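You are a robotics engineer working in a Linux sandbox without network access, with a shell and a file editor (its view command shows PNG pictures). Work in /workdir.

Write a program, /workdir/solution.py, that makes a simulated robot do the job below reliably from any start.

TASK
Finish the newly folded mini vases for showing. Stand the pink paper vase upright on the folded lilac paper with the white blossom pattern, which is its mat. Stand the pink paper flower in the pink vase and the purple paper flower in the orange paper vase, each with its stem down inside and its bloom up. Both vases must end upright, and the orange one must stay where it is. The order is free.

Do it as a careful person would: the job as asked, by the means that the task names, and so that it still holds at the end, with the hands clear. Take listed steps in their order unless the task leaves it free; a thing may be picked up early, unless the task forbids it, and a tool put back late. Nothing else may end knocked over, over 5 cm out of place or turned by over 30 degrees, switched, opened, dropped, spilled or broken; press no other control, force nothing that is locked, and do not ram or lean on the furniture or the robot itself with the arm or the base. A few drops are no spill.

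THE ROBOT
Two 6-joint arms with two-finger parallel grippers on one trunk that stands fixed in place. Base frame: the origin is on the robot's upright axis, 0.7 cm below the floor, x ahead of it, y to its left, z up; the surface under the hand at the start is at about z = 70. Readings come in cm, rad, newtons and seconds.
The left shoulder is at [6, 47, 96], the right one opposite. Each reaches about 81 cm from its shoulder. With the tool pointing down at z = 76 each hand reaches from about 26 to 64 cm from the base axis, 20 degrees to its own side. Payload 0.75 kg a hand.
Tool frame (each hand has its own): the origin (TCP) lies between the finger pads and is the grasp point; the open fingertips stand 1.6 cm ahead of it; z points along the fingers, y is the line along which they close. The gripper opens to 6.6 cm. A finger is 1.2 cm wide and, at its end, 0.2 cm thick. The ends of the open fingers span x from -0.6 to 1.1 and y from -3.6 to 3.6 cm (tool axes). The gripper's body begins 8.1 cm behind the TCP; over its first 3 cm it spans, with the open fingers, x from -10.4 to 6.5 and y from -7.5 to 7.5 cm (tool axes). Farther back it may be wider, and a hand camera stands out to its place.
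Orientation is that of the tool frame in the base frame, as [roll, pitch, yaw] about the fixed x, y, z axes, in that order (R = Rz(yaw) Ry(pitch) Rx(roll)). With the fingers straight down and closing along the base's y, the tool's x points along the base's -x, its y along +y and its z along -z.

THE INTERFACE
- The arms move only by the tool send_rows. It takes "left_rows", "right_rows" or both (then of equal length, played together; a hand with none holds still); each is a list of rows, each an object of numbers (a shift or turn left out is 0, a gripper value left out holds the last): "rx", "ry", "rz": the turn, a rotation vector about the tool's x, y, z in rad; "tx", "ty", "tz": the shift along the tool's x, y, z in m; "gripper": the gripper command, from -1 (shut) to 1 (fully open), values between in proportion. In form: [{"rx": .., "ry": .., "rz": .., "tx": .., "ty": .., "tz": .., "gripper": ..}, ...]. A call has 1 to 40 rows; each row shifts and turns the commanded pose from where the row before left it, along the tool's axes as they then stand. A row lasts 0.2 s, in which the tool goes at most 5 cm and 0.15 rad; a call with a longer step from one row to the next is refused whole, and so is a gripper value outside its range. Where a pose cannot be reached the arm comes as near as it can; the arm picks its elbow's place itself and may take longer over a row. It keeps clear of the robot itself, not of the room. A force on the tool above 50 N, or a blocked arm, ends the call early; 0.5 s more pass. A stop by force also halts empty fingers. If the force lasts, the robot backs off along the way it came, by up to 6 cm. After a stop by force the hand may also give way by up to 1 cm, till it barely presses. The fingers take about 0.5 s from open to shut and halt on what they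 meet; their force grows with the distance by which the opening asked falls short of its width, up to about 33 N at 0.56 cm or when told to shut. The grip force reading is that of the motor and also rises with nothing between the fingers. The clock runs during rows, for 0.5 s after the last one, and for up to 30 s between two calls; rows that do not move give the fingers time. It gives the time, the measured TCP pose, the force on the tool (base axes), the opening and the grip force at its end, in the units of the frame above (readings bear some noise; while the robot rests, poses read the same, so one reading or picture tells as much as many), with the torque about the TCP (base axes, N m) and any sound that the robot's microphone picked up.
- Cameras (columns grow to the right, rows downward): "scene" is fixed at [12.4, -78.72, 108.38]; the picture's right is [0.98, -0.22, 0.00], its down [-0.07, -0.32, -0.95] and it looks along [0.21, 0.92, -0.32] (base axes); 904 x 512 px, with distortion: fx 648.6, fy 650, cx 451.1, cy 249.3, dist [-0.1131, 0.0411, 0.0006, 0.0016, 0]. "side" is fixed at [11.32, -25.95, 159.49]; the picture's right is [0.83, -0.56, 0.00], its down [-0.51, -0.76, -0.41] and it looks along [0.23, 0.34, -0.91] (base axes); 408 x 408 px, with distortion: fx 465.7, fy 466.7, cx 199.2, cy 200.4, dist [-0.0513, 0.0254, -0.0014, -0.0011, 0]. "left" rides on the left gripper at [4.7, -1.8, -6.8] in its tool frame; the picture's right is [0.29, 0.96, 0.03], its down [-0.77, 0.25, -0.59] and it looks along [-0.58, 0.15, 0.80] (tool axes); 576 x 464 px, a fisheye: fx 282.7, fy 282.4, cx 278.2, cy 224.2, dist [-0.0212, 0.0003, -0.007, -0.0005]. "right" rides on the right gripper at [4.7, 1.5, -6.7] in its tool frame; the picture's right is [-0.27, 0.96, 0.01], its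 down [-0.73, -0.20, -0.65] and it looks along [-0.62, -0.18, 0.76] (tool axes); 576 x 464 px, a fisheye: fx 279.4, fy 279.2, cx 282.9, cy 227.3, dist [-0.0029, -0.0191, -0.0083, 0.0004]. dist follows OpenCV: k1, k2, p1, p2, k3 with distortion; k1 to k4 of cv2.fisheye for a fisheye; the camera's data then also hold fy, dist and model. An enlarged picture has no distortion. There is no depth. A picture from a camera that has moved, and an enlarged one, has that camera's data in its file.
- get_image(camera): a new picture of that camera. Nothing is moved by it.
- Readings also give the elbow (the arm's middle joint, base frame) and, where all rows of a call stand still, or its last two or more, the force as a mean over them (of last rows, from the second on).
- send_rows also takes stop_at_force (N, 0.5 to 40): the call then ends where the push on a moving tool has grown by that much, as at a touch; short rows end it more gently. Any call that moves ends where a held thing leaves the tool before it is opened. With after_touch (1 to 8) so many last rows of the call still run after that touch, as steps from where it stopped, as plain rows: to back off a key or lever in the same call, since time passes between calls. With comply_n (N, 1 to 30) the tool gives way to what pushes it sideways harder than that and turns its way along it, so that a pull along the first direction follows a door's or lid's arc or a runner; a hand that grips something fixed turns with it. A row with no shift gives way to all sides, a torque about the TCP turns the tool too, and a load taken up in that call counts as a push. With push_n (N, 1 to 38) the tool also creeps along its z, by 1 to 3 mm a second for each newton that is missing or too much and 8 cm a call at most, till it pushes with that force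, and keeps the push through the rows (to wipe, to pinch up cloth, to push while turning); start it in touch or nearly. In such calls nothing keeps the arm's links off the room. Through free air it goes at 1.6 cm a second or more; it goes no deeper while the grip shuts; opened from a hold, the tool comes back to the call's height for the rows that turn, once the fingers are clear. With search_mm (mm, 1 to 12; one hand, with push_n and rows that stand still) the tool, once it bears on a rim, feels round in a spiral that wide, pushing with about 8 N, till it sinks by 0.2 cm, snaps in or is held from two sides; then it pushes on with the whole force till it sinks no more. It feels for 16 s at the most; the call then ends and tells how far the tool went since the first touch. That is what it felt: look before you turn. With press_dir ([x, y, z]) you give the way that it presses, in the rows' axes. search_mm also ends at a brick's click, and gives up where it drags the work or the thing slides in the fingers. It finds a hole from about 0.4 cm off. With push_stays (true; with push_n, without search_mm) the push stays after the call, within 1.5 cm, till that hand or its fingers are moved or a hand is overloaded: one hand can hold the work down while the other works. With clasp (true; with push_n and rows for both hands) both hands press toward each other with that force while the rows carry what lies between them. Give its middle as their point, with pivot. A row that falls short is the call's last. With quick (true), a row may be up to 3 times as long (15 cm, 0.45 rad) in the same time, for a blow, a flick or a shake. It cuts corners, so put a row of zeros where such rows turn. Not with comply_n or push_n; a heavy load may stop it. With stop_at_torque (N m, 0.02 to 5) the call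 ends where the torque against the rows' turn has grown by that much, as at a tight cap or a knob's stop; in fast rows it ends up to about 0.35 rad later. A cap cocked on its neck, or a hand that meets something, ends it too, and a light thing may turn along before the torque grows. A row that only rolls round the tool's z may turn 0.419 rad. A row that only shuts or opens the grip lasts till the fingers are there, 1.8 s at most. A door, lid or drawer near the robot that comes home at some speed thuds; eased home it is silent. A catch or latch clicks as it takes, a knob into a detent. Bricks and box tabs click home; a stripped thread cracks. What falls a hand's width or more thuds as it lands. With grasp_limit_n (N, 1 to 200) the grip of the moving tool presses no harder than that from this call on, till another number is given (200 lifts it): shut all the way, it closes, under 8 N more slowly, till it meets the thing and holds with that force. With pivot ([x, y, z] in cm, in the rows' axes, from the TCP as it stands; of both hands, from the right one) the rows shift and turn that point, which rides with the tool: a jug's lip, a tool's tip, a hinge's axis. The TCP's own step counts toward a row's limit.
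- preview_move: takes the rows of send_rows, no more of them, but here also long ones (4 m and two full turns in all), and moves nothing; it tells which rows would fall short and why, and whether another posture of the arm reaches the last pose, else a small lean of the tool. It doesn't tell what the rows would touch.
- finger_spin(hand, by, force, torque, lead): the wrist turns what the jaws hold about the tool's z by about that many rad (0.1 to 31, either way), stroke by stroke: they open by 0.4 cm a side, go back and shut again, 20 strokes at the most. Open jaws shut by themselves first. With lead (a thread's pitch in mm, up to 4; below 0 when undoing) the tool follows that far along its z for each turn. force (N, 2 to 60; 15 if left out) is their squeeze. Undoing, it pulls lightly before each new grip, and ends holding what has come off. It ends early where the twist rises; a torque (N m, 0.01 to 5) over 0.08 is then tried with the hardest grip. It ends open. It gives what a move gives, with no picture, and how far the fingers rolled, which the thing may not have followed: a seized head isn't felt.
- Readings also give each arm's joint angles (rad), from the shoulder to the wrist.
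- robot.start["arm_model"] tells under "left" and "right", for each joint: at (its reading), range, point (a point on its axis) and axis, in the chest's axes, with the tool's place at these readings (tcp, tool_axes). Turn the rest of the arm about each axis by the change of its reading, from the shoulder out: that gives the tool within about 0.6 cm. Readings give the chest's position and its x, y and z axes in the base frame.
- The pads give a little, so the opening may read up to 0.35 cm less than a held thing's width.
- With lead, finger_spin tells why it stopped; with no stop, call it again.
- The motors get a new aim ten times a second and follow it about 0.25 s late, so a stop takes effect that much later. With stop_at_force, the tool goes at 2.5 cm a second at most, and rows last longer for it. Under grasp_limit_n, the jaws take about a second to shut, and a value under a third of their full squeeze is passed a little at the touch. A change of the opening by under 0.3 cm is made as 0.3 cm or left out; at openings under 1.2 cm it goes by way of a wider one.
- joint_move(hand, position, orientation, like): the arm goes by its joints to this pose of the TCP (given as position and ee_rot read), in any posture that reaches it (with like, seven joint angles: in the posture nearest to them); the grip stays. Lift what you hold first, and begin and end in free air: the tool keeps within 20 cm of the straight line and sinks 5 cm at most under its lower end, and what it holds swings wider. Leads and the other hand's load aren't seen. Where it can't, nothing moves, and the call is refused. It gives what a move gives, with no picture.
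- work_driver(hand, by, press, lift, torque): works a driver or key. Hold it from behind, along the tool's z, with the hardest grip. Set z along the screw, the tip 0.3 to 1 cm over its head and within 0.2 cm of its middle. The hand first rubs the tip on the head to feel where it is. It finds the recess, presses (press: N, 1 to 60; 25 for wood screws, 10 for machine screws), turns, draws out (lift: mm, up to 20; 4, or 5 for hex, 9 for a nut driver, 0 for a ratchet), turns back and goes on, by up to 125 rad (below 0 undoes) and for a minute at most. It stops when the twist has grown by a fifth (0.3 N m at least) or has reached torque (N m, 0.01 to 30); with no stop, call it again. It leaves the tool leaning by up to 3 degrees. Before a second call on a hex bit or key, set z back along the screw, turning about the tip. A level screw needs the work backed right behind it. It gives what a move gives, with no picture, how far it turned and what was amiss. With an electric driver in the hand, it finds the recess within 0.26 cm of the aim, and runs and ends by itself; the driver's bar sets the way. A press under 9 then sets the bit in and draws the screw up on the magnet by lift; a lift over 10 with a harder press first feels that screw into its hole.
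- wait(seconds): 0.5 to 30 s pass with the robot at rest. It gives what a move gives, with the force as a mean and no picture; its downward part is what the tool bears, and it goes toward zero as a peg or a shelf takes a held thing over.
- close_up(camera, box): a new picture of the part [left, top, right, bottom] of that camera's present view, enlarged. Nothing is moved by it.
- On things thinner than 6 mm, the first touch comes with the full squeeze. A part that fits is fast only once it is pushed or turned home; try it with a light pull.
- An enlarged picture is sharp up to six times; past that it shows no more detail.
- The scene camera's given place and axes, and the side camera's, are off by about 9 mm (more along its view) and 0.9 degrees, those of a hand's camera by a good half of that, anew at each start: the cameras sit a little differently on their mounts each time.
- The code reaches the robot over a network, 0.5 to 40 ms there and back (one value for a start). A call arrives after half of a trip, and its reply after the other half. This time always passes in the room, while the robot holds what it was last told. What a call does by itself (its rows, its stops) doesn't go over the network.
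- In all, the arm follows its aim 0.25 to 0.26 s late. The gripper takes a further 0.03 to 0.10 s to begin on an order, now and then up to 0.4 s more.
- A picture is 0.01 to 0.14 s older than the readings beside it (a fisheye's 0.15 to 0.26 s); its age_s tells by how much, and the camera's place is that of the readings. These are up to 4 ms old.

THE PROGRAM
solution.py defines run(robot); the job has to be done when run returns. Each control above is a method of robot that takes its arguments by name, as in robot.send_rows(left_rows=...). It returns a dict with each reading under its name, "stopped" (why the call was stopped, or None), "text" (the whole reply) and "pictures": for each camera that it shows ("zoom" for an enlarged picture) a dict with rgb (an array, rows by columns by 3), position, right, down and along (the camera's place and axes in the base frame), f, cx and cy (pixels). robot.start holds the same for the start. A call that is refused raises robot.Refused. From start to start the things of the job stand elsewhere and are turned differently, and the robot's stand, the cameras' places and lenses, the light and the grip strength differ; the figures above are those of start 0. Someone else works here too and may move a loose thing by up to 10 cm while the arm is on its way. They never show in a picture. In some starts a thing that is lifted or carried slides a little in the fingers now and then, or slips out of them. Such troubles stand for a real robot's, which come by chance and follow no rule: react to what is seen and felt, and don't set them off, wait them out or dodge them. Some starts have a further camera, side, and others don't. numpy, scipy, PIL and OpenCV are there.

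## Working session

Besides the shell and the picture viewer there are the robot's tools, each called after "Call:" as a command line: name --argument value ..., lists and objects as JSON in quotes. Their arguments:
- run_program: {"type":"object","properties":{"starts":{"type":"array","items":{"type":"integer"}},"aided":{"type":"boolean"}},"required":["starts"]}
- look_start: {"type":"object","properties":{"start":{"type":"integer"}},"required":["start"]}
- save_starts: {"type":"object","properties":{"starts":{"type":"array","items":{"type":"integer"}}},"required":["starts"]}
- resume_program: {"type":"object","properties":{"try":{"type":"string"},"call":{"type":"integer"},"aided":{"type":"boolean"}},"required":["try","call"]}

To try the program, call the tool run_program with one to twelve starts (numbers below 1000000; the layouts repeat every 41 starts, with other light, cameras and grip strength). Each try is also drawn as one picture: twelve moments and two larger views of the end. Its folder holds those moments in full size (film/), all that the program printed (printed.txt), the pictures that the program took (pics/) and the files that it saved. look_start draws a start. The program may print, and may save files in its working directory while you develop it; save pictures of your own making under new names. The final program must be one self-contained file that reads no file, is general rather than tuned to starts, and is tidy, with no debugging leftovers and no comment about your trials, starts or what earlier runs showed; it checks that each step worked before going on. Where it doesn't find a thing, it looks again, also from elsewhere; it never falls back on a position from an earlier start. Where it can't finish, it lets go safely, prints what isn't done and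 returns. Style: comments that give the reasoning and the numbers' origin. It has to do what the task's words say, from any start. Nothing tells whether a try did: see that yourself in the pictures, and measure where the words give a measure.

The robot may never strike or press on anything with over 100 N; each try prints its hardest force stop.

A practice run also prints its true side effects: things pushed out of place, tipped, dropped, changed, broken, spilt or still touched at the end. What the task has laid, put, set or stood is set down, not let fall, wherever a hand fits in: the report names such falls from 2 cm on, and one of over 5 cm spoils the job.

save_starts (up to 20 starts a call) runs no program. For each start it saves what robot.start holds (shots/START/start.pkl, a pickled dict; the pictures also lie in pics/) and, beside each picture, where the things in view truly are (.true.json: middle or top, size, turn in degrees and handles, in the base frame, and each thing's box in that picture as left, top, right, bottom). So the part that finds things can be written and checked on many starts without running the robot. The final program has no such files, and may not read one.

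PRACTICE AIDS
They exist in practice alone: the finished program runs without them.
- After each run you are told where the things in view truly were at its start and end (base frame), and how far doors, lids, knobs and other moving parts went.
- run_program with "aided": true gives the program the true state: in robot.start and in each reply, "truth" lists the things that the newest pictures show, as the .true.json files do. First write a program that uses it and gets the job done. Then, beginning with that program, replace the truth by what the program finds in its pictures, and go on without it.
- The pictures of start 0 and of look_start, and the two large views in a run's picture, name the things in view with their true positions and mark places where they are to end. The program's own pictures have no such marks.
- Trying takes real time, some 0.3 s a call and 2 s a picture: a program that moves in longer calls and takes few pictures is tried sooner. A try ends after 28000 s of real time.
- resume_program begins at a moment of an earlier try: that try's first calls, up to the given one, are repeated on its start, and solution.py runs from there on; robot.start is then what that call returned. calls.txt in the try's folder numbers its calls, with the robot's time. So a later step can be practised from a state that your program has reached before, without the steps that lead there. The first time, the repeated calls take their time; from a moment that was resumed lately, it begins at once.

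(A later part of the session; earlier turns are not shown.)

```bash
cd /workdir && cat runs/025_start0/o.txt
```

```text
vase 0.002 0.5 2/0.5/8 -1/0.0/12 -5/0.1/7 4/0.0/12 -0/0.1/12 3/0.2/12 -4/0.0/7 -3/0.1/12 2/0.1/7 -0/0.0/12 5/0.1/12 6/0.1/12 -1/0.0/12 2/0.2/8 -2/0.0/7 -4/0.0/12 3/0.1/12 -0/0.1/12 3/0.0/7 -5/0.1/12 -2/0.0/12 2/0.1/12 -1/0.0/13 -6/0.0/7 5/0.1/12 -0/0.1/7 2/0.1/12 -3/0.0/12 -3/0.0/8 3/0.0/7 -0/0.1/7 4/0.1/12 -6/0.1/12 -1/0.0/12 2/0.0/7 -2/0.0/7 -5/0.1/7 4/0.0/12 -0/0.0/12 3/0.2/12 
vase 0.002 0.3 2/0.0/7 -1/0.1/12 -5/0.0/12 4/0.1/12 -0/0.1/7 3/0.1/12 -4/0.1/12 -3/0.0/7 2/0.1/12 -0/0.1/12 5/0.1/12 6/0.2/7 -1/0.1/12 2/0.1/12 -2/0.0/12 -4/0.0/7 3/0.0/12 -0/0.0/13 3/0.0/12 -5/0.1/7 -2/0.1/12 2/0.0/13 -1/0.0/7 -6/0.1/12 5/0.1/12 -0/0.1/12 2/0.1/7 -3/0.1/12 -3/0.1/13 3/0.0/12 
vase 0 0.3 2/0.0/7 -1/0.1/12 -5/0.1/12 4/0.1/7 -0/0.1/12 3/0.2/12 -4/0.1/12 -3/0.1/7 2/0.1/12 -0/0.0/12 5/0.0/7 6/0.1/12 -1/0.1/12 2/0.0/13 -2/0.2/12 -4/0.1/12 3/0.0/12 -0/0.1/7 3/0.1/8 -5/0.0/12 -2/0.1/13 2/0.0/7 -1/0.0/12 -6/0.0/12 5/0.0/7 -0/0.1/7 2/0.1/12 -3/0.1/12 -3/0.0/12 3/0.1/7 
vase 0 0.5 2/0.0/9 -1/0.0/9 -5/0.0/8 4/0.0/7 -0/0.1/7 3/0.0/9 -4/0.1/9 -3/0.0/9 2/0.1/10 -0/0.1/7 5/0.0/7 6/0.1/9 -1/0.0/9 2/0.1/9 -2/0.1/9 -4/0.0/7 3/0.1/13 -0/0.1/9 3/0.2/9 -5/0.0/9 -2/0.1/9 2/0.0/7 -1/0.0/9 -6/0.0/9 5/0.0/7 -0/0.0/7 2/0.0/7 -3/0.1/9 -3/0.1/9 3/0.1/9 
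```

```bash
cd /workdir && wc -l src/*.py && cat src/1_geometry.py
```

```text
  162 src/1_geometry.py
  206 src/2_vision.py
  155 src/3_estimate.py
  205 src/4_arm.py
  301 src/5_scene.py
  280 src/6_plan.py
  208 src/7_job.py
 1517 total
"""Stand the pink paper vase on its mat, and a paper flower in each of the two vases.

A vase's mouth leaves a flower some 3 mm of room, while the hands are read up to 2 cm wrong. So
the program fits outline models of the things to enlarged pictures, and solves from all of these
sightings together for the things' places and for the errors of the cameras and the arms. A flower
is taken with the hand leaning over its bloom: once the stem hangs down, the hand still points a
little downward and stays off the table. What no arm can bring to its goal in one grip is first
set down somewhere handier.

Lengths are in cm and angles in rad. Poses are 4 x 4 matrices; most helpers also take stacks.
"""
import contextlib
import itertools
from collections import namedtuple

import cv2
import numpy as np
from scipy.spatial import cKDTree
from scipy.spatial.transform import Rotation

X, Y, Z = np.eye(3)


class Setback(Exception):
    """A step did not work. The job goes on with a fresh look at the table."""


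# ---------------------------------------------------------------------------------------------
# Poses
# ---------------------------------------------------------------------------------------------

def shift(offset):
    offset = np.asarray(offset, float)
    pose = np.tile(np.eye(4), offset.shape[:-1] + (1, 1))
    pose[..., :3, 3] = offset
    return pose


def turn(axis, angle=1.0):
    """The turn by the rotation vector axis * angle."""
    vector = np.asarray(axis, float) * np.asarray(angle, float)[..., None]
    pose = shift(np.zeros_like(vector))
    matrix = Rotation.from_rotvec(vector.reshape(-1, 3)).as_matrix()
    pose[..., :3, :3] = matrix.reshape(vector.shape + (3,))
    return pose


def origin(pose):
    return pose[..., :3, 3]


def inverse(pose):
    return np.linalg.inv(pose)


def carried(pose, points):
    """Points of a pose's own frame, in the frame that the pose is given in."""
    return np.atleast_2d(points) @ pose[..., :3, :3].swapaxes(-1, -2) + origin(pose)[..., None, :]


def nudged(pose, change):
    """The pose shifted by change[:3] and turned about its own origin by change[3:]."""
    at = origin(pose)
    return shift(at + change[..., :3]) @ turn(change[..., 3:]) @ shift(-at) @ pose


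def difference(pose, base):
    """The change that nudges base into pose."""
    matrix = pose[..., :3, :3] @ base[..., :3, :3].swapaxes(-1, -2)
    vector = Rotation.from_matrix(matrix.reshape(-1, 3, 3)).as_rotvec().reshape(matrix.shape[:-1])
    return np.concatenate([origin(pose) - origin(base), vector], -1)


def length(vectors):
    return np.linalg.norm(vectors, axis=-1)


def unit(vectors):
    return vectors / length(vectors)[..., None]


def ramp(value, zero, one):
    return np.clip((value - zero) / (one - zero), 0, 1)


def circle(steps):
    return np.arange(steps) * 2 * np.pi / steps


# ---------------------------------------------------------------------------------------------
# Shapes. The figures are the things' proportions, measured from their outlines, for a flower
# 10 cm long. Vases and flowers share one scale, which is found from the pictures.
# ---------------------------------------------------------------------------------------------

VASE_HEIGHT = 5.33
VASE_RADIUS = 2.17          # to the belly and the flaps' tips, across the faces
STEM_END = -4.98            # a flower's x runs from the stem's end to the bloom, its y to the leaf
STEM_DEPTH = 0.93           # the stem is a strip that stands on its edge
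FINGERTIP = np.array([0.32, 0.0, 1.6])      # middle of the fingers' end edges, in the tool frame
TIP_WIDTH = 0.98
FULL_GAP = 6.6


class Shape:
    """Convex parts, each with the name of the mask that it shows in ("own": its own colour)."""

    def __init__(self, parts, shows=lambda points: np.ones(len(points), bool)):
        self.points = np.concatenate([points for points, _ in parts])
        ends = np.cumsum([len(points) for points, _ in parts])
        self.parts = [(np.arange(end - len(points), end), mask)
                      for end, (points, mask) in zip(ends, parts)]
        self.shows = shows      # tells real edges from those where the model is cut off
        self.middle = (self.points.min(0) + self.points.max(0)) / 2
        coloured = np.concatenate([points for points, mask in parts if mask != "green"])
        self.coloured_middle = (coloured.min(0) + coloured.max(0)) / 2


def vase_shape():
    """A square foot, a belly, four flaps and the dark square of the mouth; z is its axis."""
    quarters = turn(Z, circle(4))
    body = [(1.65, 1.65, 0), (2.155, 0.1, 1.29), (2.155, -0.1, 1.29), (1.515, 1.23, 4.68),
            (1.515, -1.23, 4.68), (1.18, 1.18, VASE_HEIGHT)]
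    flap = [(1.18, 1.18, VASE_HEIGHT), (1.18, -1.18, VASE_HEIGHT), (1.57, 1.45, 4.39),
            (1.57, -1.45, 4.39), (VASE_RADIUS, 0, 3.52)]
    return Shape([(carried(quarters, body).reshape(-1, 3), "own"),
                  (carried(quarters, (1.12, 1.12, VASE_HEIGHT)).reshape(-1, 3), "mouth")]
                 + [(points, "own") for points in carried(quarters, flap)])


def flower_parts():
    """A wavy stem, a leaf and seven petals, lying on z = 0."""
    stem = [[(x, y + side * half, z) for side in (-1, 1) for z in (low, high)]
            for x, y, half, low, high in (
                (STEM_END, 0.02, 0.10, 0.02, 0.93), (-4.0, -0.09, 0.13, 0.02, 0.93),
                (-3.2, -0.20, 0.15, 0.02, 0.92), (-2.2, -0.44, 0.17, 0.02, 0.92),
                (-1.2, -0.44, 0.19, 0.02, 0.92), (-0.2, -0.38, 0.20, 0.03, 0.93),
                (0.6, -0.20, 0.22, 0.04, 0.93), (1.4, 0.0, 0.21, 0.09, 0.97),
                (3.13, 0.0, 0.19, 0.20, 1.05))]
    leaf = [(x, y + side, z + edge * half) for side in (-0.015, 0.015) for edge in (-1, 1)
            for x, y, z, half in ((-3.27, -0.10, 0.46, 0.45), (-1.98, 0.37, 0.54, 0.43),
                                  (-0.86, 0.79, 0.60, 0.39), (-0.06, 1.08, 0.65, 0.02))]
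    petal = [(0, 0, 1.14), (0, 0, 0), (1.94, 0, 0), (1.77, 0.37, 0.43), (1.77, -0.37, 0.43),
             (1.33, 0.61, 0.94), (1.33, -0.61, 0.94)]
    petals = carried(shift(3.09 * X) @ turn(Z, 0.831 * np.arange(-3, 4)), petal)
    return ([(np.array(a + b), "green") for a, b in zip(stem, stem[1:])]
            + [(np.array(leaf), "green")] + [(points, "own") for points in petals])


def finger_shape(gap):
    """The last 3 cm of both fingers, in the tool frame."""
    corners = [(-0.17, 0, 1.6), (0.81, 0, 1.6), (-0.17, 0.17, 1.6), (0.81, 0.17, 1.6),
               (-1.25, 0.29, -1.5), (1.72, 0.29, -1.5), (-1.25, 1.57, -1.5), (1.42, 1.57, -1.5)]
    return Shape([(np.array([(x, side * (gap / 2 + y), z) for x, y, z in corners]), "finger")
                  for side in (-1, 1)], shows=lambda points: points[:, 2] > -1.2)


VASE = vase_shape()
FLOWER = Shape(flower_parts())
FLOWER_TOP = Shape([part for part in flower_parts() if part[0][:, 0].min() > -0.5],
                   shows=lambda points: points[:, 0] > 0.4)     # what stands out of a vase
```

```bash
cd /workdir && cat src/4_arm.py src/5_scene.py
```

```text
# ---------------------------------------------------------------------------------------------
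# The arms
# ---------------------------------------------------------------------------------------------

JOINTS = [0, 1, 3, 4, 5, 6]     # the third of the seven readings is a joint that cannot move
BRISK, GENTLE, SLOW = 3.0, 1.0, 0.35        # cm a row at the most; a row lasts 0.2 s
FINGER_STEP = 0.4       # the gripper makes no changes of under 0.3 cm
TOUCHING, HOLDING = 0.35, 0.9       # N; empty fingers read up to 0.3, a thing weighs some 0.02


class Arm:
    """Waist, shoulder, elbow, and a roll-pitch-roll wrist whose axes meet in one point."""

    def __init__(self, robot, name, estimate):
        self.robot, self.name, self.estimate = robot, name, estimate
        model = robot.start["arm_model"][name]
        shoulder, elbow, wrist = np.array(model["point"])[[1, 3, 5]]
        self.shoulder = shoulder + robot.start["chest position"]
        self.upper, self.fore, self.hand = length(np.diff([shoulder, elbow, wrist, model["tcp"]], axis=0))
        # The upper arm is cranked: at a reading of zero the elbow stands this far forward.
        self.crank = np.arccos((elbow - shoulder)[2] / self.upper) * np.sign(
            np.cross(Z, elbow - shoulder) @ model["axis"][1]) - model["at"][1]
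        self.mirror = np.sign(model["axis"][0][2])      # waist and rolls count the other way on one arm
        self.limits = np.array(model["range"])[JOINTS].T
        # The true hand is off by an error in each joint's zero, most at the wrist, and by a shift.
        self.index = estimate.unknowns([0.025, 0.012, 0.012, 0.06, 0.05, 0.05, 0.6, 0.6, 0.4])
        self.read(robot.start)
        self.aim = self.joints
        self.other = None
        # Friction stops a joint short of its aim, by this much when it moves down (first row) or
        # up its scale. The shoulder bears the arm's weight. These are refined as the arm moves.
        self.lag = np.array([[-2, -26, -3, -3, -3, -4], [2, 8, 8, 3, 3, 4]]) / 1000

    def read(self, reply):
        self.joints = np.array(reply[self.name + "_joint angles"])[JOINTS]
        self.gap = reply[self.name + "_finger_gap"]
        self.squeeze = reply[self.name + "_grip_force"]

    def links(self, joints):
        """Elbow and tool pose of the faultless arm."""
        waist, lift, bend, roll, pitch, spin = np.moveaxis(joints, -1, 0)
        root = shift(self.shoulder) @ turn(Z, self.mirror * waist)
        elbow = root @ turn(Y, lift + self.crank) @ shift(self.upper * Z)
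        wrist = elbow @ turn(Y, bend - self.crank) @ shift(self.fore * Z)
        return elbow, (wrist @ turn(Z, self.mirror * roll) @ turn(Y, pitch)
                       @ turn(Z, self.mirror * spin) @ shift(self.hand * Z))

    def tool(self, joints=None, values=None):
        """Where the tool truly is at these joint readings."""
        errors = (self.estimate.values if values is None else values)[..., self.index]
        joints = self.joints if joints is None else joints
        return shift(errors[..., 6:]) @ self.links(joints + errors[..., :6])[1]

    def wrist_joints(self, wrist):
        """Readings of waist, shoulder and elbow that bring the wrist there, or nearest to it."""
        errors = self.estimate.values[self.index]
        x, y, z = np.moveaxis(wrist - errors[6:] - self.shoulder, -1, 0)
        cosine = (x * x + y * y + z * z - self.upper ** 2 - self.fore ** 2) / (2 * self.upper * self.fore)
        bend = np.arccos(np.clip(cosine, -1, 1))
        lift = (np.arctan2(np.hypot(x, y), z)
                - np.arctan2(self.fore * np.sin(bend), self.upper + self.fore * np.cos(bend)))
        return np.stack([self.mirror * np.arctan2(y, x), lift - self.crank, bend + self.crank], -1) - errors[:3]

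    def solve(self, pose):
        """Joint readings for a true tool pose. The wrist always bends the same way, so that no
        path has to pass through the straight wrist, where both rolls would have to flip."""
        errors = self.estimate.values[self.index]
        first = self.wrist_joints(origin(pose) - self.hand * pose[..., :3, 2])
        waist, lift, bend = np.moveaxis(first + errors[:3], -1, 0)
        rest = turn(Y, -lift - bend) @ turn(Z, -self.mirror * waist) @ pose
        last = np.stack([self.mirror * np.arctan2(rest[..., 1, 2], rest[..., 0, 2]),
                         np.arccos(np.clip(rest[..., 2, 2], -1, 1)),
                         self.mirror * np.arctan2(rest[..., 2, 1], -rest[..., 2, 0])], -1)
        return np.concatenate([first, last - errors[3:6]], -1)

    def leeway(self, joints):
        """The least angle left to a joint's end, the stretched elbow or the straight wrist."""
        low, high = self.limits.copy()
        low[2], low[4] = self.crank + 0.15, 0.15
        return np.minimum(joints - low, high - joints).min(-1)

    def balls(self, joints, gap):
        """Centres and radii of balls that fill the fingers, the gripper and the arm."""
        side = gap / 2
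        pairs = [(0.3, side + 0.2, 1.0, 0.6), (0.3, side + 0.6, -0.5, 1.1),         # fingertips
                 (-0.6, side + 1.1, -2.5, 1.1), (1.1, side + 1.1, -2.5, 1.1),
                 (-1.2, side + 1.6, -5.2, 1.5), (1.7, side + 1.6, -5.2, 1.5),
                 (0.3, 6.0, -9.0, 2.2), (-1.5, 2.3, -9.3, 2.2), (1.3, 2.3, -9.3, 2.2),     # rail
                 (5.5, 1.4, -8.1, 1.8),                                             # hand camera
                 (-9.7, 1.0, -11.5, 1.9), (-7.2, 1.0, -12.4, 1.9)]                  # bracket
        own = np.array([(x, sign * y, z, radius) for x, y, z, radius in pairs for sign in (-1, 1)]
                       + [(-4, 0, -12.5, 2.3), (-0.7, 0, -12.5, 2.8), (0, 0, -16, 3.4),
                          (0, 0, -self.hand, 3.8)])
        hand = carried(self.tool(joints), own[:, :3])
        elbow = origin(self.links(joints)[0])[..., None, :]
        shares = np.linspace(0, 1, 6)[1:-1, None]
        arm = [elbow + (hand[..., -1:, :] - elbow) * shares, elbow,
               elbow + (self.shoulder - elbow) * shares]
        return np.concatenate([hand] + arm, -2), np.append(own[:, 3], [4.5] * 9)

    def send(self, rows, **options):
        for first in range(0, len(rows), 40):
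            reply = self.robot.send_rows(**{self.name + "_rows": rows[first:first + 40]}, **options)
            self.read(reply)
            self.other.read(reply)
            if reply["stopped"]:
                # A stop resets the aims that rows count from to where the hands are.
                self.aim, self.other.aim = self.joints, self.other.joints
                raise Setback(f"the {self.name} arm stopped: {reply['stopped']}")

    def follow(self, path, pace):
        """Go along a path of joint readings, easing in and out, and aiming ahead of the friction."""
        path = np.vstack([self.joints, path])
        poses = self.links(path)[1]
        steps = difference(poses[1:], poses[:-1])
        # Turning the hand or a joint counts as if it swung a lever of 28 or 22 cm.
        way = np.append(0, np.cumsum(1e-6 + np.max([length(steps[:, :3]), 28 * length(steps[:, 3:]),
                                                    22 * np.abs(np.diff(path, axis=0)).max(1)], 0)))
        count = int(way[-1] / pace) + 4
        speed = np.minimum(np.minimum(np.arange(count) + 1, count - np.arange(count)), 4)
        marks = np.cumsum(speed) / speed.sum() * way[-1]
        stations = np.column_stack([np.interp(marks, way, column) for column in path.T])
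        lead, sense, rows = self.aim - self.joints, np.zeros(6, int), []
        for previous, station in zip([self.joints, *stations], stations):
            moving = station != previous
            sense[moving] = np.sign(station - previous)[moving]
            lead[moving] = self.lag[(sense + 1) // 2, range(6)][moving]
            rows += self.rows_to(station + lead)
        self.send(rows)
        short = path[-1] - self.joints
        if np.abs(short).max() > 0.06:      # far more than friction leaves
            self.aim = self.joints
            raise Setback(f"the {self.name} arm did not get where it was sent")
        for joint in np.flatnonzero(sense):
            # The light wrist joints stick and slip at random, so little is learnt from them.
            gain = 0.7 if joint < 3 else 0.3
            self.lag[(sense[joint] + 1) // 2, joint] += gain * np.clip(short[joint], -0.01, 0.01)

    def rows_to(self, aim):
        """The row that takes the aim there; two or more where one would be too long."""
        step = inverse(self.links(self.aim)[1]) @ self.links(aim)[1]
        change = difference(step, np.eye(4))
        if length(change[:3]) > 4.8 or length(change[3:]) > 0.145:
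            return self.rows_to((self.aim + aim) / 2) + self.rows_to(aim)
        self.aim = aim
        return [dict(zip(("tx", "ty", "tz", "rx", "ry", "rz"),
                         map(float, (*change[:3] / 100, *change[3:]))))]

    def line(self, goal):
        """Joint readings along the straight way to a pose; None if it leaves the arm's range."""
        start = self.tool()
        shares = np.linspace(0, 1, 13)[1:, None]
        path = self.solve(nudged(start, difference(goal, start) * shares))
        jump = np.abs(np.diff([self.joints, *path], axis=0)).max()
        return path if self.leeway(path).min() > 0 and jump < 0.4 else None

    def glide(self, goal, pace=GENTLE):
        path = self.line(goal)
        if path is None:
            raise Setback(f"the {self.name} arm cannot go on from here")
        self.follow(path, pace)

    def settle(self, goal):
        """Glide to a pose, and correct till the fingertips are within 1.2 mm of their goal."""
        lag = self.lag.copy()
        self.glide(goal, SLOW)
        joints = self.solve(goal)
        for _ in range(5):
            if length(carried(goal, FINGERTIP) - carried(self.tool(), FINGERTIP))[0] < 0.12:
                return
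            # The readings step by 1.5 mrad; a joint that near is better left at rest.
            self.follow(np.where(np.abs(joints - self.joints) > 0.0015, joints, self.joints), SLOW)
        self.lag = lag      # something may be in the way, which must not be learnt as friction

    def set_fingers(self, gap):
        # A light thing that rocks between the fingers is taken for lost, which only ends the call.
        with contextlib.suppress(Setback):
            self.send([{"gripper": float(min(2 * gap / FULL_GAP - 1, 1))}])
        if abs(self.gap - gap) > 0.08:      # now and then the gripper begins 0.4 s late
            self.read(self.robot.wait(seconds=0.5))

    def open_to(self, gap):
        """Set the opening; a small first step lets go without a flick."""
        for step in (min(self.gap + FINGER_STEP, gap), gap, gap):
            if abs(step - self.gap) > 0.3:
                self.set_fingers(step)

    def pinch(self, widest):
        """Close till a light squeeze is felt. False if there is nothing of about this width.

        The paper dents under a few newtons, less than the robot's own force limit lets pass at
        the touch. So the gap is set by position: in coarse steps down to the widest that the
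        thing can be, then 1 mm tighter each time, coming from a wider gap to make so small a step.
        """
        coarse = np.arange(widest, self.gap - 0.35, FINGER_STEP)[::-1]
        for gap in (*coarse, *widest - 0.1 * np.arange(1, 8)):
            if self.gap < gap + 0.3:
                self.set_fingers(gap + 0.1 + FINGER_STEP)
            if self.gap > gap + 0.27:       # else the fingers drag on something
                self.set_fingers(gap)
            if self.squeeze > HOLDING:
                return True
        return False


# ---------------------------------------------------------------------------------------------
# Finding the things
# ---------------------------------------------------------------------------------------------

STEM_DOWN = turn(Y, -np.pi / 2)


class Thing:
    """Something to be moved, with the place where it was last seen."""

    def __init__(self, colour, vase=None):
        self.colour, self.vase = colour, vase       # a flower belongs in a vase
        self.name = f"the {colour} {type(self).__name__.lower()}"
        self.place = None
        self.found = False      # whether the latest look or search showed it
        self.planted = False    # whether it was last seen standing in its vase

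    @property
    def holder(self):
        return self.place and self.place.holder

    def pose(self):
        return self.place.pose()

    def upright(self):
        return self.pose()[2, 2] > 0.96


class Vase(Thing):
    shape = VASE
    area = 18       # cm2 of its colour in a picture
    width = 4.3     # the most that it measures between the fingers
    symmetries = turn(Z, circle(4))
    # The ways it can rest: as it should, and knocked over onto a face or an edge.
    attitudes = (turn(Z, circle(16)[:4]),
                 np.concatenate([turn(Z, circle(16)) @ turn(Y, 1.65) @ turn(Z, roll)
                                 for roll in (0, np.pi / 4)]))
    balls = np.array([(0, 0, 1.6, 2.5), (0, 0, 3.6, 2.4)])      # centres and radii that fill it


class Flower(Thing):
    shape = FLOWER
    area = 6
    width = 1.66
    symmetries = turn(Z, [0.0])
    attitudes = (turn(Z, circle(30)), turn(Z, circle(30)) @ turn(X, np.pi))     # face up, face down
    balls = np.array([(-4.4, 0, 0.5, 0.7), (-3.2, -0.1, 0.5, 0.7), (-1.9, 0, 0.5, 0.9),
                      (-0.4, 0.2, 0.5, 1.1), (1.0, 0, 0.5, 0.7), (3.1, 0, 0.5, 2.0)])


Mat = namedtuple("Mat", "pose length")      # x runs along it; a square folded in half
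MAT_HEIGHT = 0.2        # the upper sheet bulges a little


class Scene:
    """What the cameras show of the table."""

    def __init__(self, robot, estimate, arms):
        self.estimate, self.arms = estimate, arms
        riders = {arm.name: arm for arm in arms}
        self.cameras = [Camera(robot, name, estimate, riders.get(name))
                        for name in robot.start["pictures"]]
        orange, pink = Vase("orange"), Vase("pink")
        self.things = [orange, pink, Flower("pink", pink), Flower("purple", orange)]
        self.mat = None
        self.mat_found = False
        self.clutter = np.zeros((0, 3))
        self.footholds = []     # x and y of places where something has rested

    def survey(self):
        pictures = self.overview()
        for thing in self.things:
            self.locate(thing, pictures)
        self.mat_found = self.find_mat(pictures)
        self.map_clutter(pictures)
        resting = [thing.pose() for thing in self.things if thing.found]
        for pose in resting + [self.mat.pose] * self.mat_found if self.mat else resting:
            if all(length(pose[:2, 3] - known) > 5 for known in self.footholds):
                self.footholds.append(pose[:2, 3])

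    def middle(self):
        """The middle of the work: of the things seen, or else where the fixed cameras look."""
        spots = [origin(thing.pose()) for thing in self.things if thing.place]
        return np.mean(spots or [self.on_table(camera, Z) for camera in self.cameras
                                 if not camera.arm], 0)

    def on_table(self, camera, ray, height=0.0):
        """Where a ray of a camera comes down to this height over the table."""
        pose = camera.pose()
        ray = pose[:3, :3] @ ray
        return origin(pose) + ray * (self.estimate.table + height - pose[2, 3]) / min(ray[2], -0.01)

    def points(self, thing, own=None):
        own = thing.shape.points if own is None else np.asarray(own)
        return carried(thing.pose(), own * self.estimate.scale)

    def height(self, thing):
        """Of a thing's lowest point over the table."""
        return self.points(thing)[:, 2].min() - self.estimate.table

    def inside_mat(self, points):
        """How far points lie inside the mat's edge; negative outside."""
        own = np.abs(carried(inverse(self.mat.pose), points)[..., :2])
        return (self.mat.length / np.array([2, 4]) - own).min(-1)

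    def camera_of(self, arm):
        return next(camera for camera in self.cameras if camera.arm is arm)

    def overview(self):
        return {camera: camera.picture() for camera in self.cameras}

    # Vases and flowers

    def fit(self, camera, picture, shape, colour, guesses):
        fitter = OutlineFitter(picture, shape, colour, self.estimate.scale)
        return fitter.best(inverse(camera.pose()) @ guesses, 2.5)

    def measure(self, thing, shape, guesses):
        """Fit a shape near the guesses with every camera, and note the place. False if in vain."""
        points = carried(guesses, shape.points * self.estimate.scale).reshape(-1, 3)
        fits = {}
        for camera in self.cameras:
            picture = camera.close_up(points, 3.0 if len(guesses) == 1 else 1.5)
            fit = picture and self.fit(camera, picture, shape, thing.colour, guesses)
            if fit and fit.seen > 0.3 and fit.match > 0.6:
                fits[camera] = fit
        return self.note(thing, fits)

    def look(self, thing):
        """Measure a thing anew near its last place."""
        guesses = thing.pose()[None]
        if thing.holder:        # it may have swung about the line between the fingertips
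            tips = thing.holder.tool() @ shift(FINGERTIP)
            guesses = tips @ turn(Y, np.linspace(-0.9, 0.9, 13)) @ inverse(tips) @ guesses
        return self.measure(thing, thing.shape, guesses)

    def look_in_vase(self, flower):
        """Measure a flower that has settled against its vase's rim, leaning and turned any way."""
        if not (flower.vase.place and flower.vase.upright()):
            return False
        bloom = FLOWER.coloured_middle * self.estimate.scale
        leans = turn([(0, 0, 0), Y, -Y, Z, -Z], 0.3)[:, None] @ turn(X, circle(12))
        return self.measure(flower, FLOWER_TOP, (
            flower.vase.pose() @ shift((bloom[0] - STEM_END * self.estimate.scale) * Z)
            @ STEM_DOWN @ leans.reshape(-1, 4, 4) @ shift(-bloom)))

    def locate(self, thing, pictures=None):
        """Find a thing that no hand holds: where it was, in its vase, or anywhere else."""
        if thing.place and not thing.planted and self.look(thing):
            return True
        thing.planted = bool(thing.place and thing.vase and self.look_in_vase(thing))
        return thing.planted or self.search(thing, pictures or self.overview())

    def search(self, thing, pictures):
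        """Look for a thing wherever a picture shows a patch of its colour. False if in vain."""
        fits = {}
        for camera, whole in pictures.items():
            for spot in self.patches(thing, camera, whole)[:3]:
                fit = self.examine(thing, camera, spot)
                # More must show than in a look, as other things have the same colours.
                if fit and fit.seen > 0.55 and fit.match > 0.65:
                    fits[camera] = fit
                    break
        return self.note(thing, fits)

    def patches(self, thing, camera, picture):
        """Spots within reach that show the thing's colour, the likeliest size first."""
        mask = cv2.morphologyEx(picture.mask(thing.colour), cv2.MORPH_CLOSE, np.ones((3, 3)))
        _, _, stats, centres = cv2.connectedComponentsWithStats((mask > 0.5).astype(np.uint8))
        ranked = []
        for pixels, centre in zip(stats[1:, cv2.CC_STAT_AREA], centres[1:]):
            spot = self.on_table(camera, picture.ray(centre), thing.shape.coloured_middle[2])
            area = pixels * (length(spot - origin(camera.pose())) / picture.focal[0]) ** 2
            oddness = abs(np.log(area / thing.area / self.estimate.scale ** 2))
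            if oddness < 1.7 and min(length(spot - arm.shoulder) for arm in self.arms) < 110:
                ranked.append((oddness + length(spot - self.middle()) / 50, spot))
        return [spot for _, spot in sorted(ranked, key=lambda pair: pair[0])]

    def examine(self, thing, camera, spot):
        """The best fit of a thing, in any attitude, to a close-up of one spot."""
        picture = camera.close_up(spot[None], 1.1 * np.ptp(thing.shape.points, axis=0).max())
        if not picture:
            return None
        # Until things have been seen, the table's height and so their distance is vague.
        known = any(other.place for other in self.things)
        factors = np.array([0.93, 1.07] if known else [0.75, 0.87, 1, 1.15, 1.33])
        eye = origin(camera.pose())
        spots = shift(eye + (spot - eye) * factors[:, None])[:, None]
        back = shift(-thing.shape.coloured_middle * self.estimate.scale)
        fits = [self.fit(camera, picture, thing.shape, thing.colour,
                         (spots @ attitudes @ back).reshape(-1, 4, 4)) for attitudes in thing.attitudes]
        return max((fit for fit in fits if fit), key=lambda fit: fit.seen, default=None)

    def note(self, thing, fits):
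        """Give a thing a new place from the fits of one moment."""
        thing.found = False
        if fits:
            clearest = max(fits, key=lambda camera: fits[camera].seen)
            pose = clearest.pose() @ fits[clearest].pose
            place = self.new_place(thing, pose)
            sightings = []
            for camera, fit in fits.items():
                twins = fit.pose @ thing.symmetries
                apart = length(difference(camera.pose() @ twins, pose)[:, 3:])
                if apart.min() < 0.5:
                    fit = fit._replace(pose=twins[apart.argmin()])
                    sightings.append(Sighting(camera, place, fit, self.estimate.scale))
            if self.estimate.add(sightings):
                thing.place, thing.found = place, True
        return thing.found

    def new_place(self, thing, pose):
        if thing.holder:        # it can slide and swing along the fingers' faces, hardly across
            return Place(self.estimate, thing.pose(), [0.6, 0.25, 0.6, 0.2, 0.4, 0.2], thing.holder)
        if pose[2, 2] < 0.96:
            return Place(self.estimate, pose, [3, 3, 3, 0.5, 0.5, 0.5])
        # What rests the right way up stands level on the table, or nearly level on the mat.
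        on_mat = self.mat and self.inside_mat(carried(pose, thing.shape.points)).max() > 0
        height, play = (MAT_HEIGHT, 0.15) if on_mat else (0.0, 0.04)
        level = (shift((*pose[:2, 3], self.estimate.table + height))
                 @ turn(Z, np.arctan2(pose[1, 0], pose[0, 0])))
        return Place(self.estimate, level, [30, 30, play, play / 4, play / 4, 1])

    def sight_fingers(self, arm):
        """Tie a hand's camera to its fingers, which show against the bright table."""
        camera = self.camera_of(arm)
        shape = finger_shape(arm.gap)
        picture = camera.close_up(carried(arm.tool(), shape.points), 1.0)
        guess = inverse(camera.pose()) @ arm.tool()
        fit = picture and OutlineFitter(picture, shape, None, 1.0).best(
            shift(np.outer([-1, 0, 1], Z)) @ guess, 0.8)
        if fit and fit.seen > 0.5:
            place = Place(self.estimate, arm.tool(), [0.01] * 3 + [0.002] * 3, arm)
            self.estimate.add([Sighting(camera, place, fit)])

    # The mat and whatever else is on the table

    def grid(self, middle, half, step, height):
        offsets = np.arange(-half, half + step / 2, step)
        x, y = np.meshgrid(middle[0] + offsets, middle[1] + offsets)
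        return np.dstack([x, y, np.full_like(x, self.estimate.table + height)])

    def lilac_map(self, pictures, grid):
        """How lilac the table is at each grid point (0 to 1), and whether any camera sees it."""
        total, weight = np.zeros((2, *grid.shape[:2]), np.float32)
        for camera, picture in pictures.items():
            pixels, inside = camera.pixels(grid)
            red, green, blue = cv2.split(picture.rgb)
            tinge = sampled((red + blue - 2 * green) / (red + blue + 0.01), pixels)
            pale = ((picture.value > 0.4) & (picture.saturation < 0.27)
                    & (picture.mask("pink") < 0.2)).astype(np.float32)
            plain = inside & (sampled(cv2.erode(pale, np.ones((5, 5))), pixels) > 0.5)
            if plain.any():
                # The print fades from a tinge of 0.15 to 0.05 over the table's own.
                total += plain * ramp(tinge - np.percentile(tinge[plain], 40), 0, 0.07)
                weight += plain
        return total / np.maximum(weight, 1), weight > 0

    def find_mat(self, pictures):
        """Find the most lilac patch, then the 2:1 rectangle that best outlines it."""
        grid = self.grid(self.middle(), 50, 0.5, MAT_HEIGHT)
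        lilac, _ = self.lilac_map(pictures, grid)
        standing_out = cv2.blur(lilac, (11, 11)) - cv2.blur(lilac, (51, 51))
        grid = self.grid(grid.reshape(-1, 3)[standing_out.argmax()], 18, 0.25, MAT_HEIGHT)
        lilac, seen = self.lilac_map(pictures, grid)
        votes = (seen * (lilac - 0.35)).astype(np.float32)
        offsets = self.grid((0, 0), 12, 0.25, 0)
        best = 0
        for side, angle in itertools.product(np.arange(12, 20.5, 0.7), circle(120)[:60]):
            own = np.abs(offsets @ turn(Z, angle)[:3, :2])
            area = ramp((side / np.array([2, 4]) - own).min(-1), -0.125, 0.125)
            scores = cv2.filter2D(votes, -1, area.astype(np.float32), borderType=cv2.BORDER_CONSTANT)
            # Over a third of it must be seen lilac.
            if scores.max() > max(best, 0.22 * area.sum()):
                best = scores.max()
                self.mat = Mat(shift(grid.reshape(-1, 3)[scores.argmax()]) @ turn(Z, angle), side)
        return bool(best)

    def map_clutter(self, pictures):
        """Points over the table that every camera shows in one colour: something stands there."""
        grid = np.concatenate([self.grid(self.middle(), 45, 1.0, height) for height in range(2, 15)])
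        witnesses, free, hues = 0, False, 0
        for camera, picture in pictures.items():
            pixels, inside = camera.pixels(grid)
            coloured = (picture.saturation > 0.38) & (picture.value > 0.08)
            hue = np.dstack([np.cos(np.radians(picture.hue)), np.sin(np.radians(picture.hue))])
            # Blurring keeps thin things from being lost between cameras that are a little off.
            hue = sampled(cv2.blur(hue * coloured[..., None], (5, 5)), pixels)
            shows = inside & (length(hue) > 0.05)
            free = free | inside & ~shows & (sampled(picture.value, pixels) > 0.4)
            witnesses = witnesses + shows
            hues = hues + unit(hue + 1e-9) * shows[..., None]
        points = grid[~free & (witnesses > 1) & (length(hues) > 0.93 * witnesses)]
        for thing in self.things:
            if thing.place and len(points):
                points = points[cKDTree(self.points(thing)).query(points)[0] > 2.5]
        # Pale things, such as the swabs in a vase, may stand out of whatever is tall.
        tall = points[points[:, 2] > self.estimate.table + 3.5]
        self.clutter = np.concatenate([points, tall + 3.5 * Z])
```

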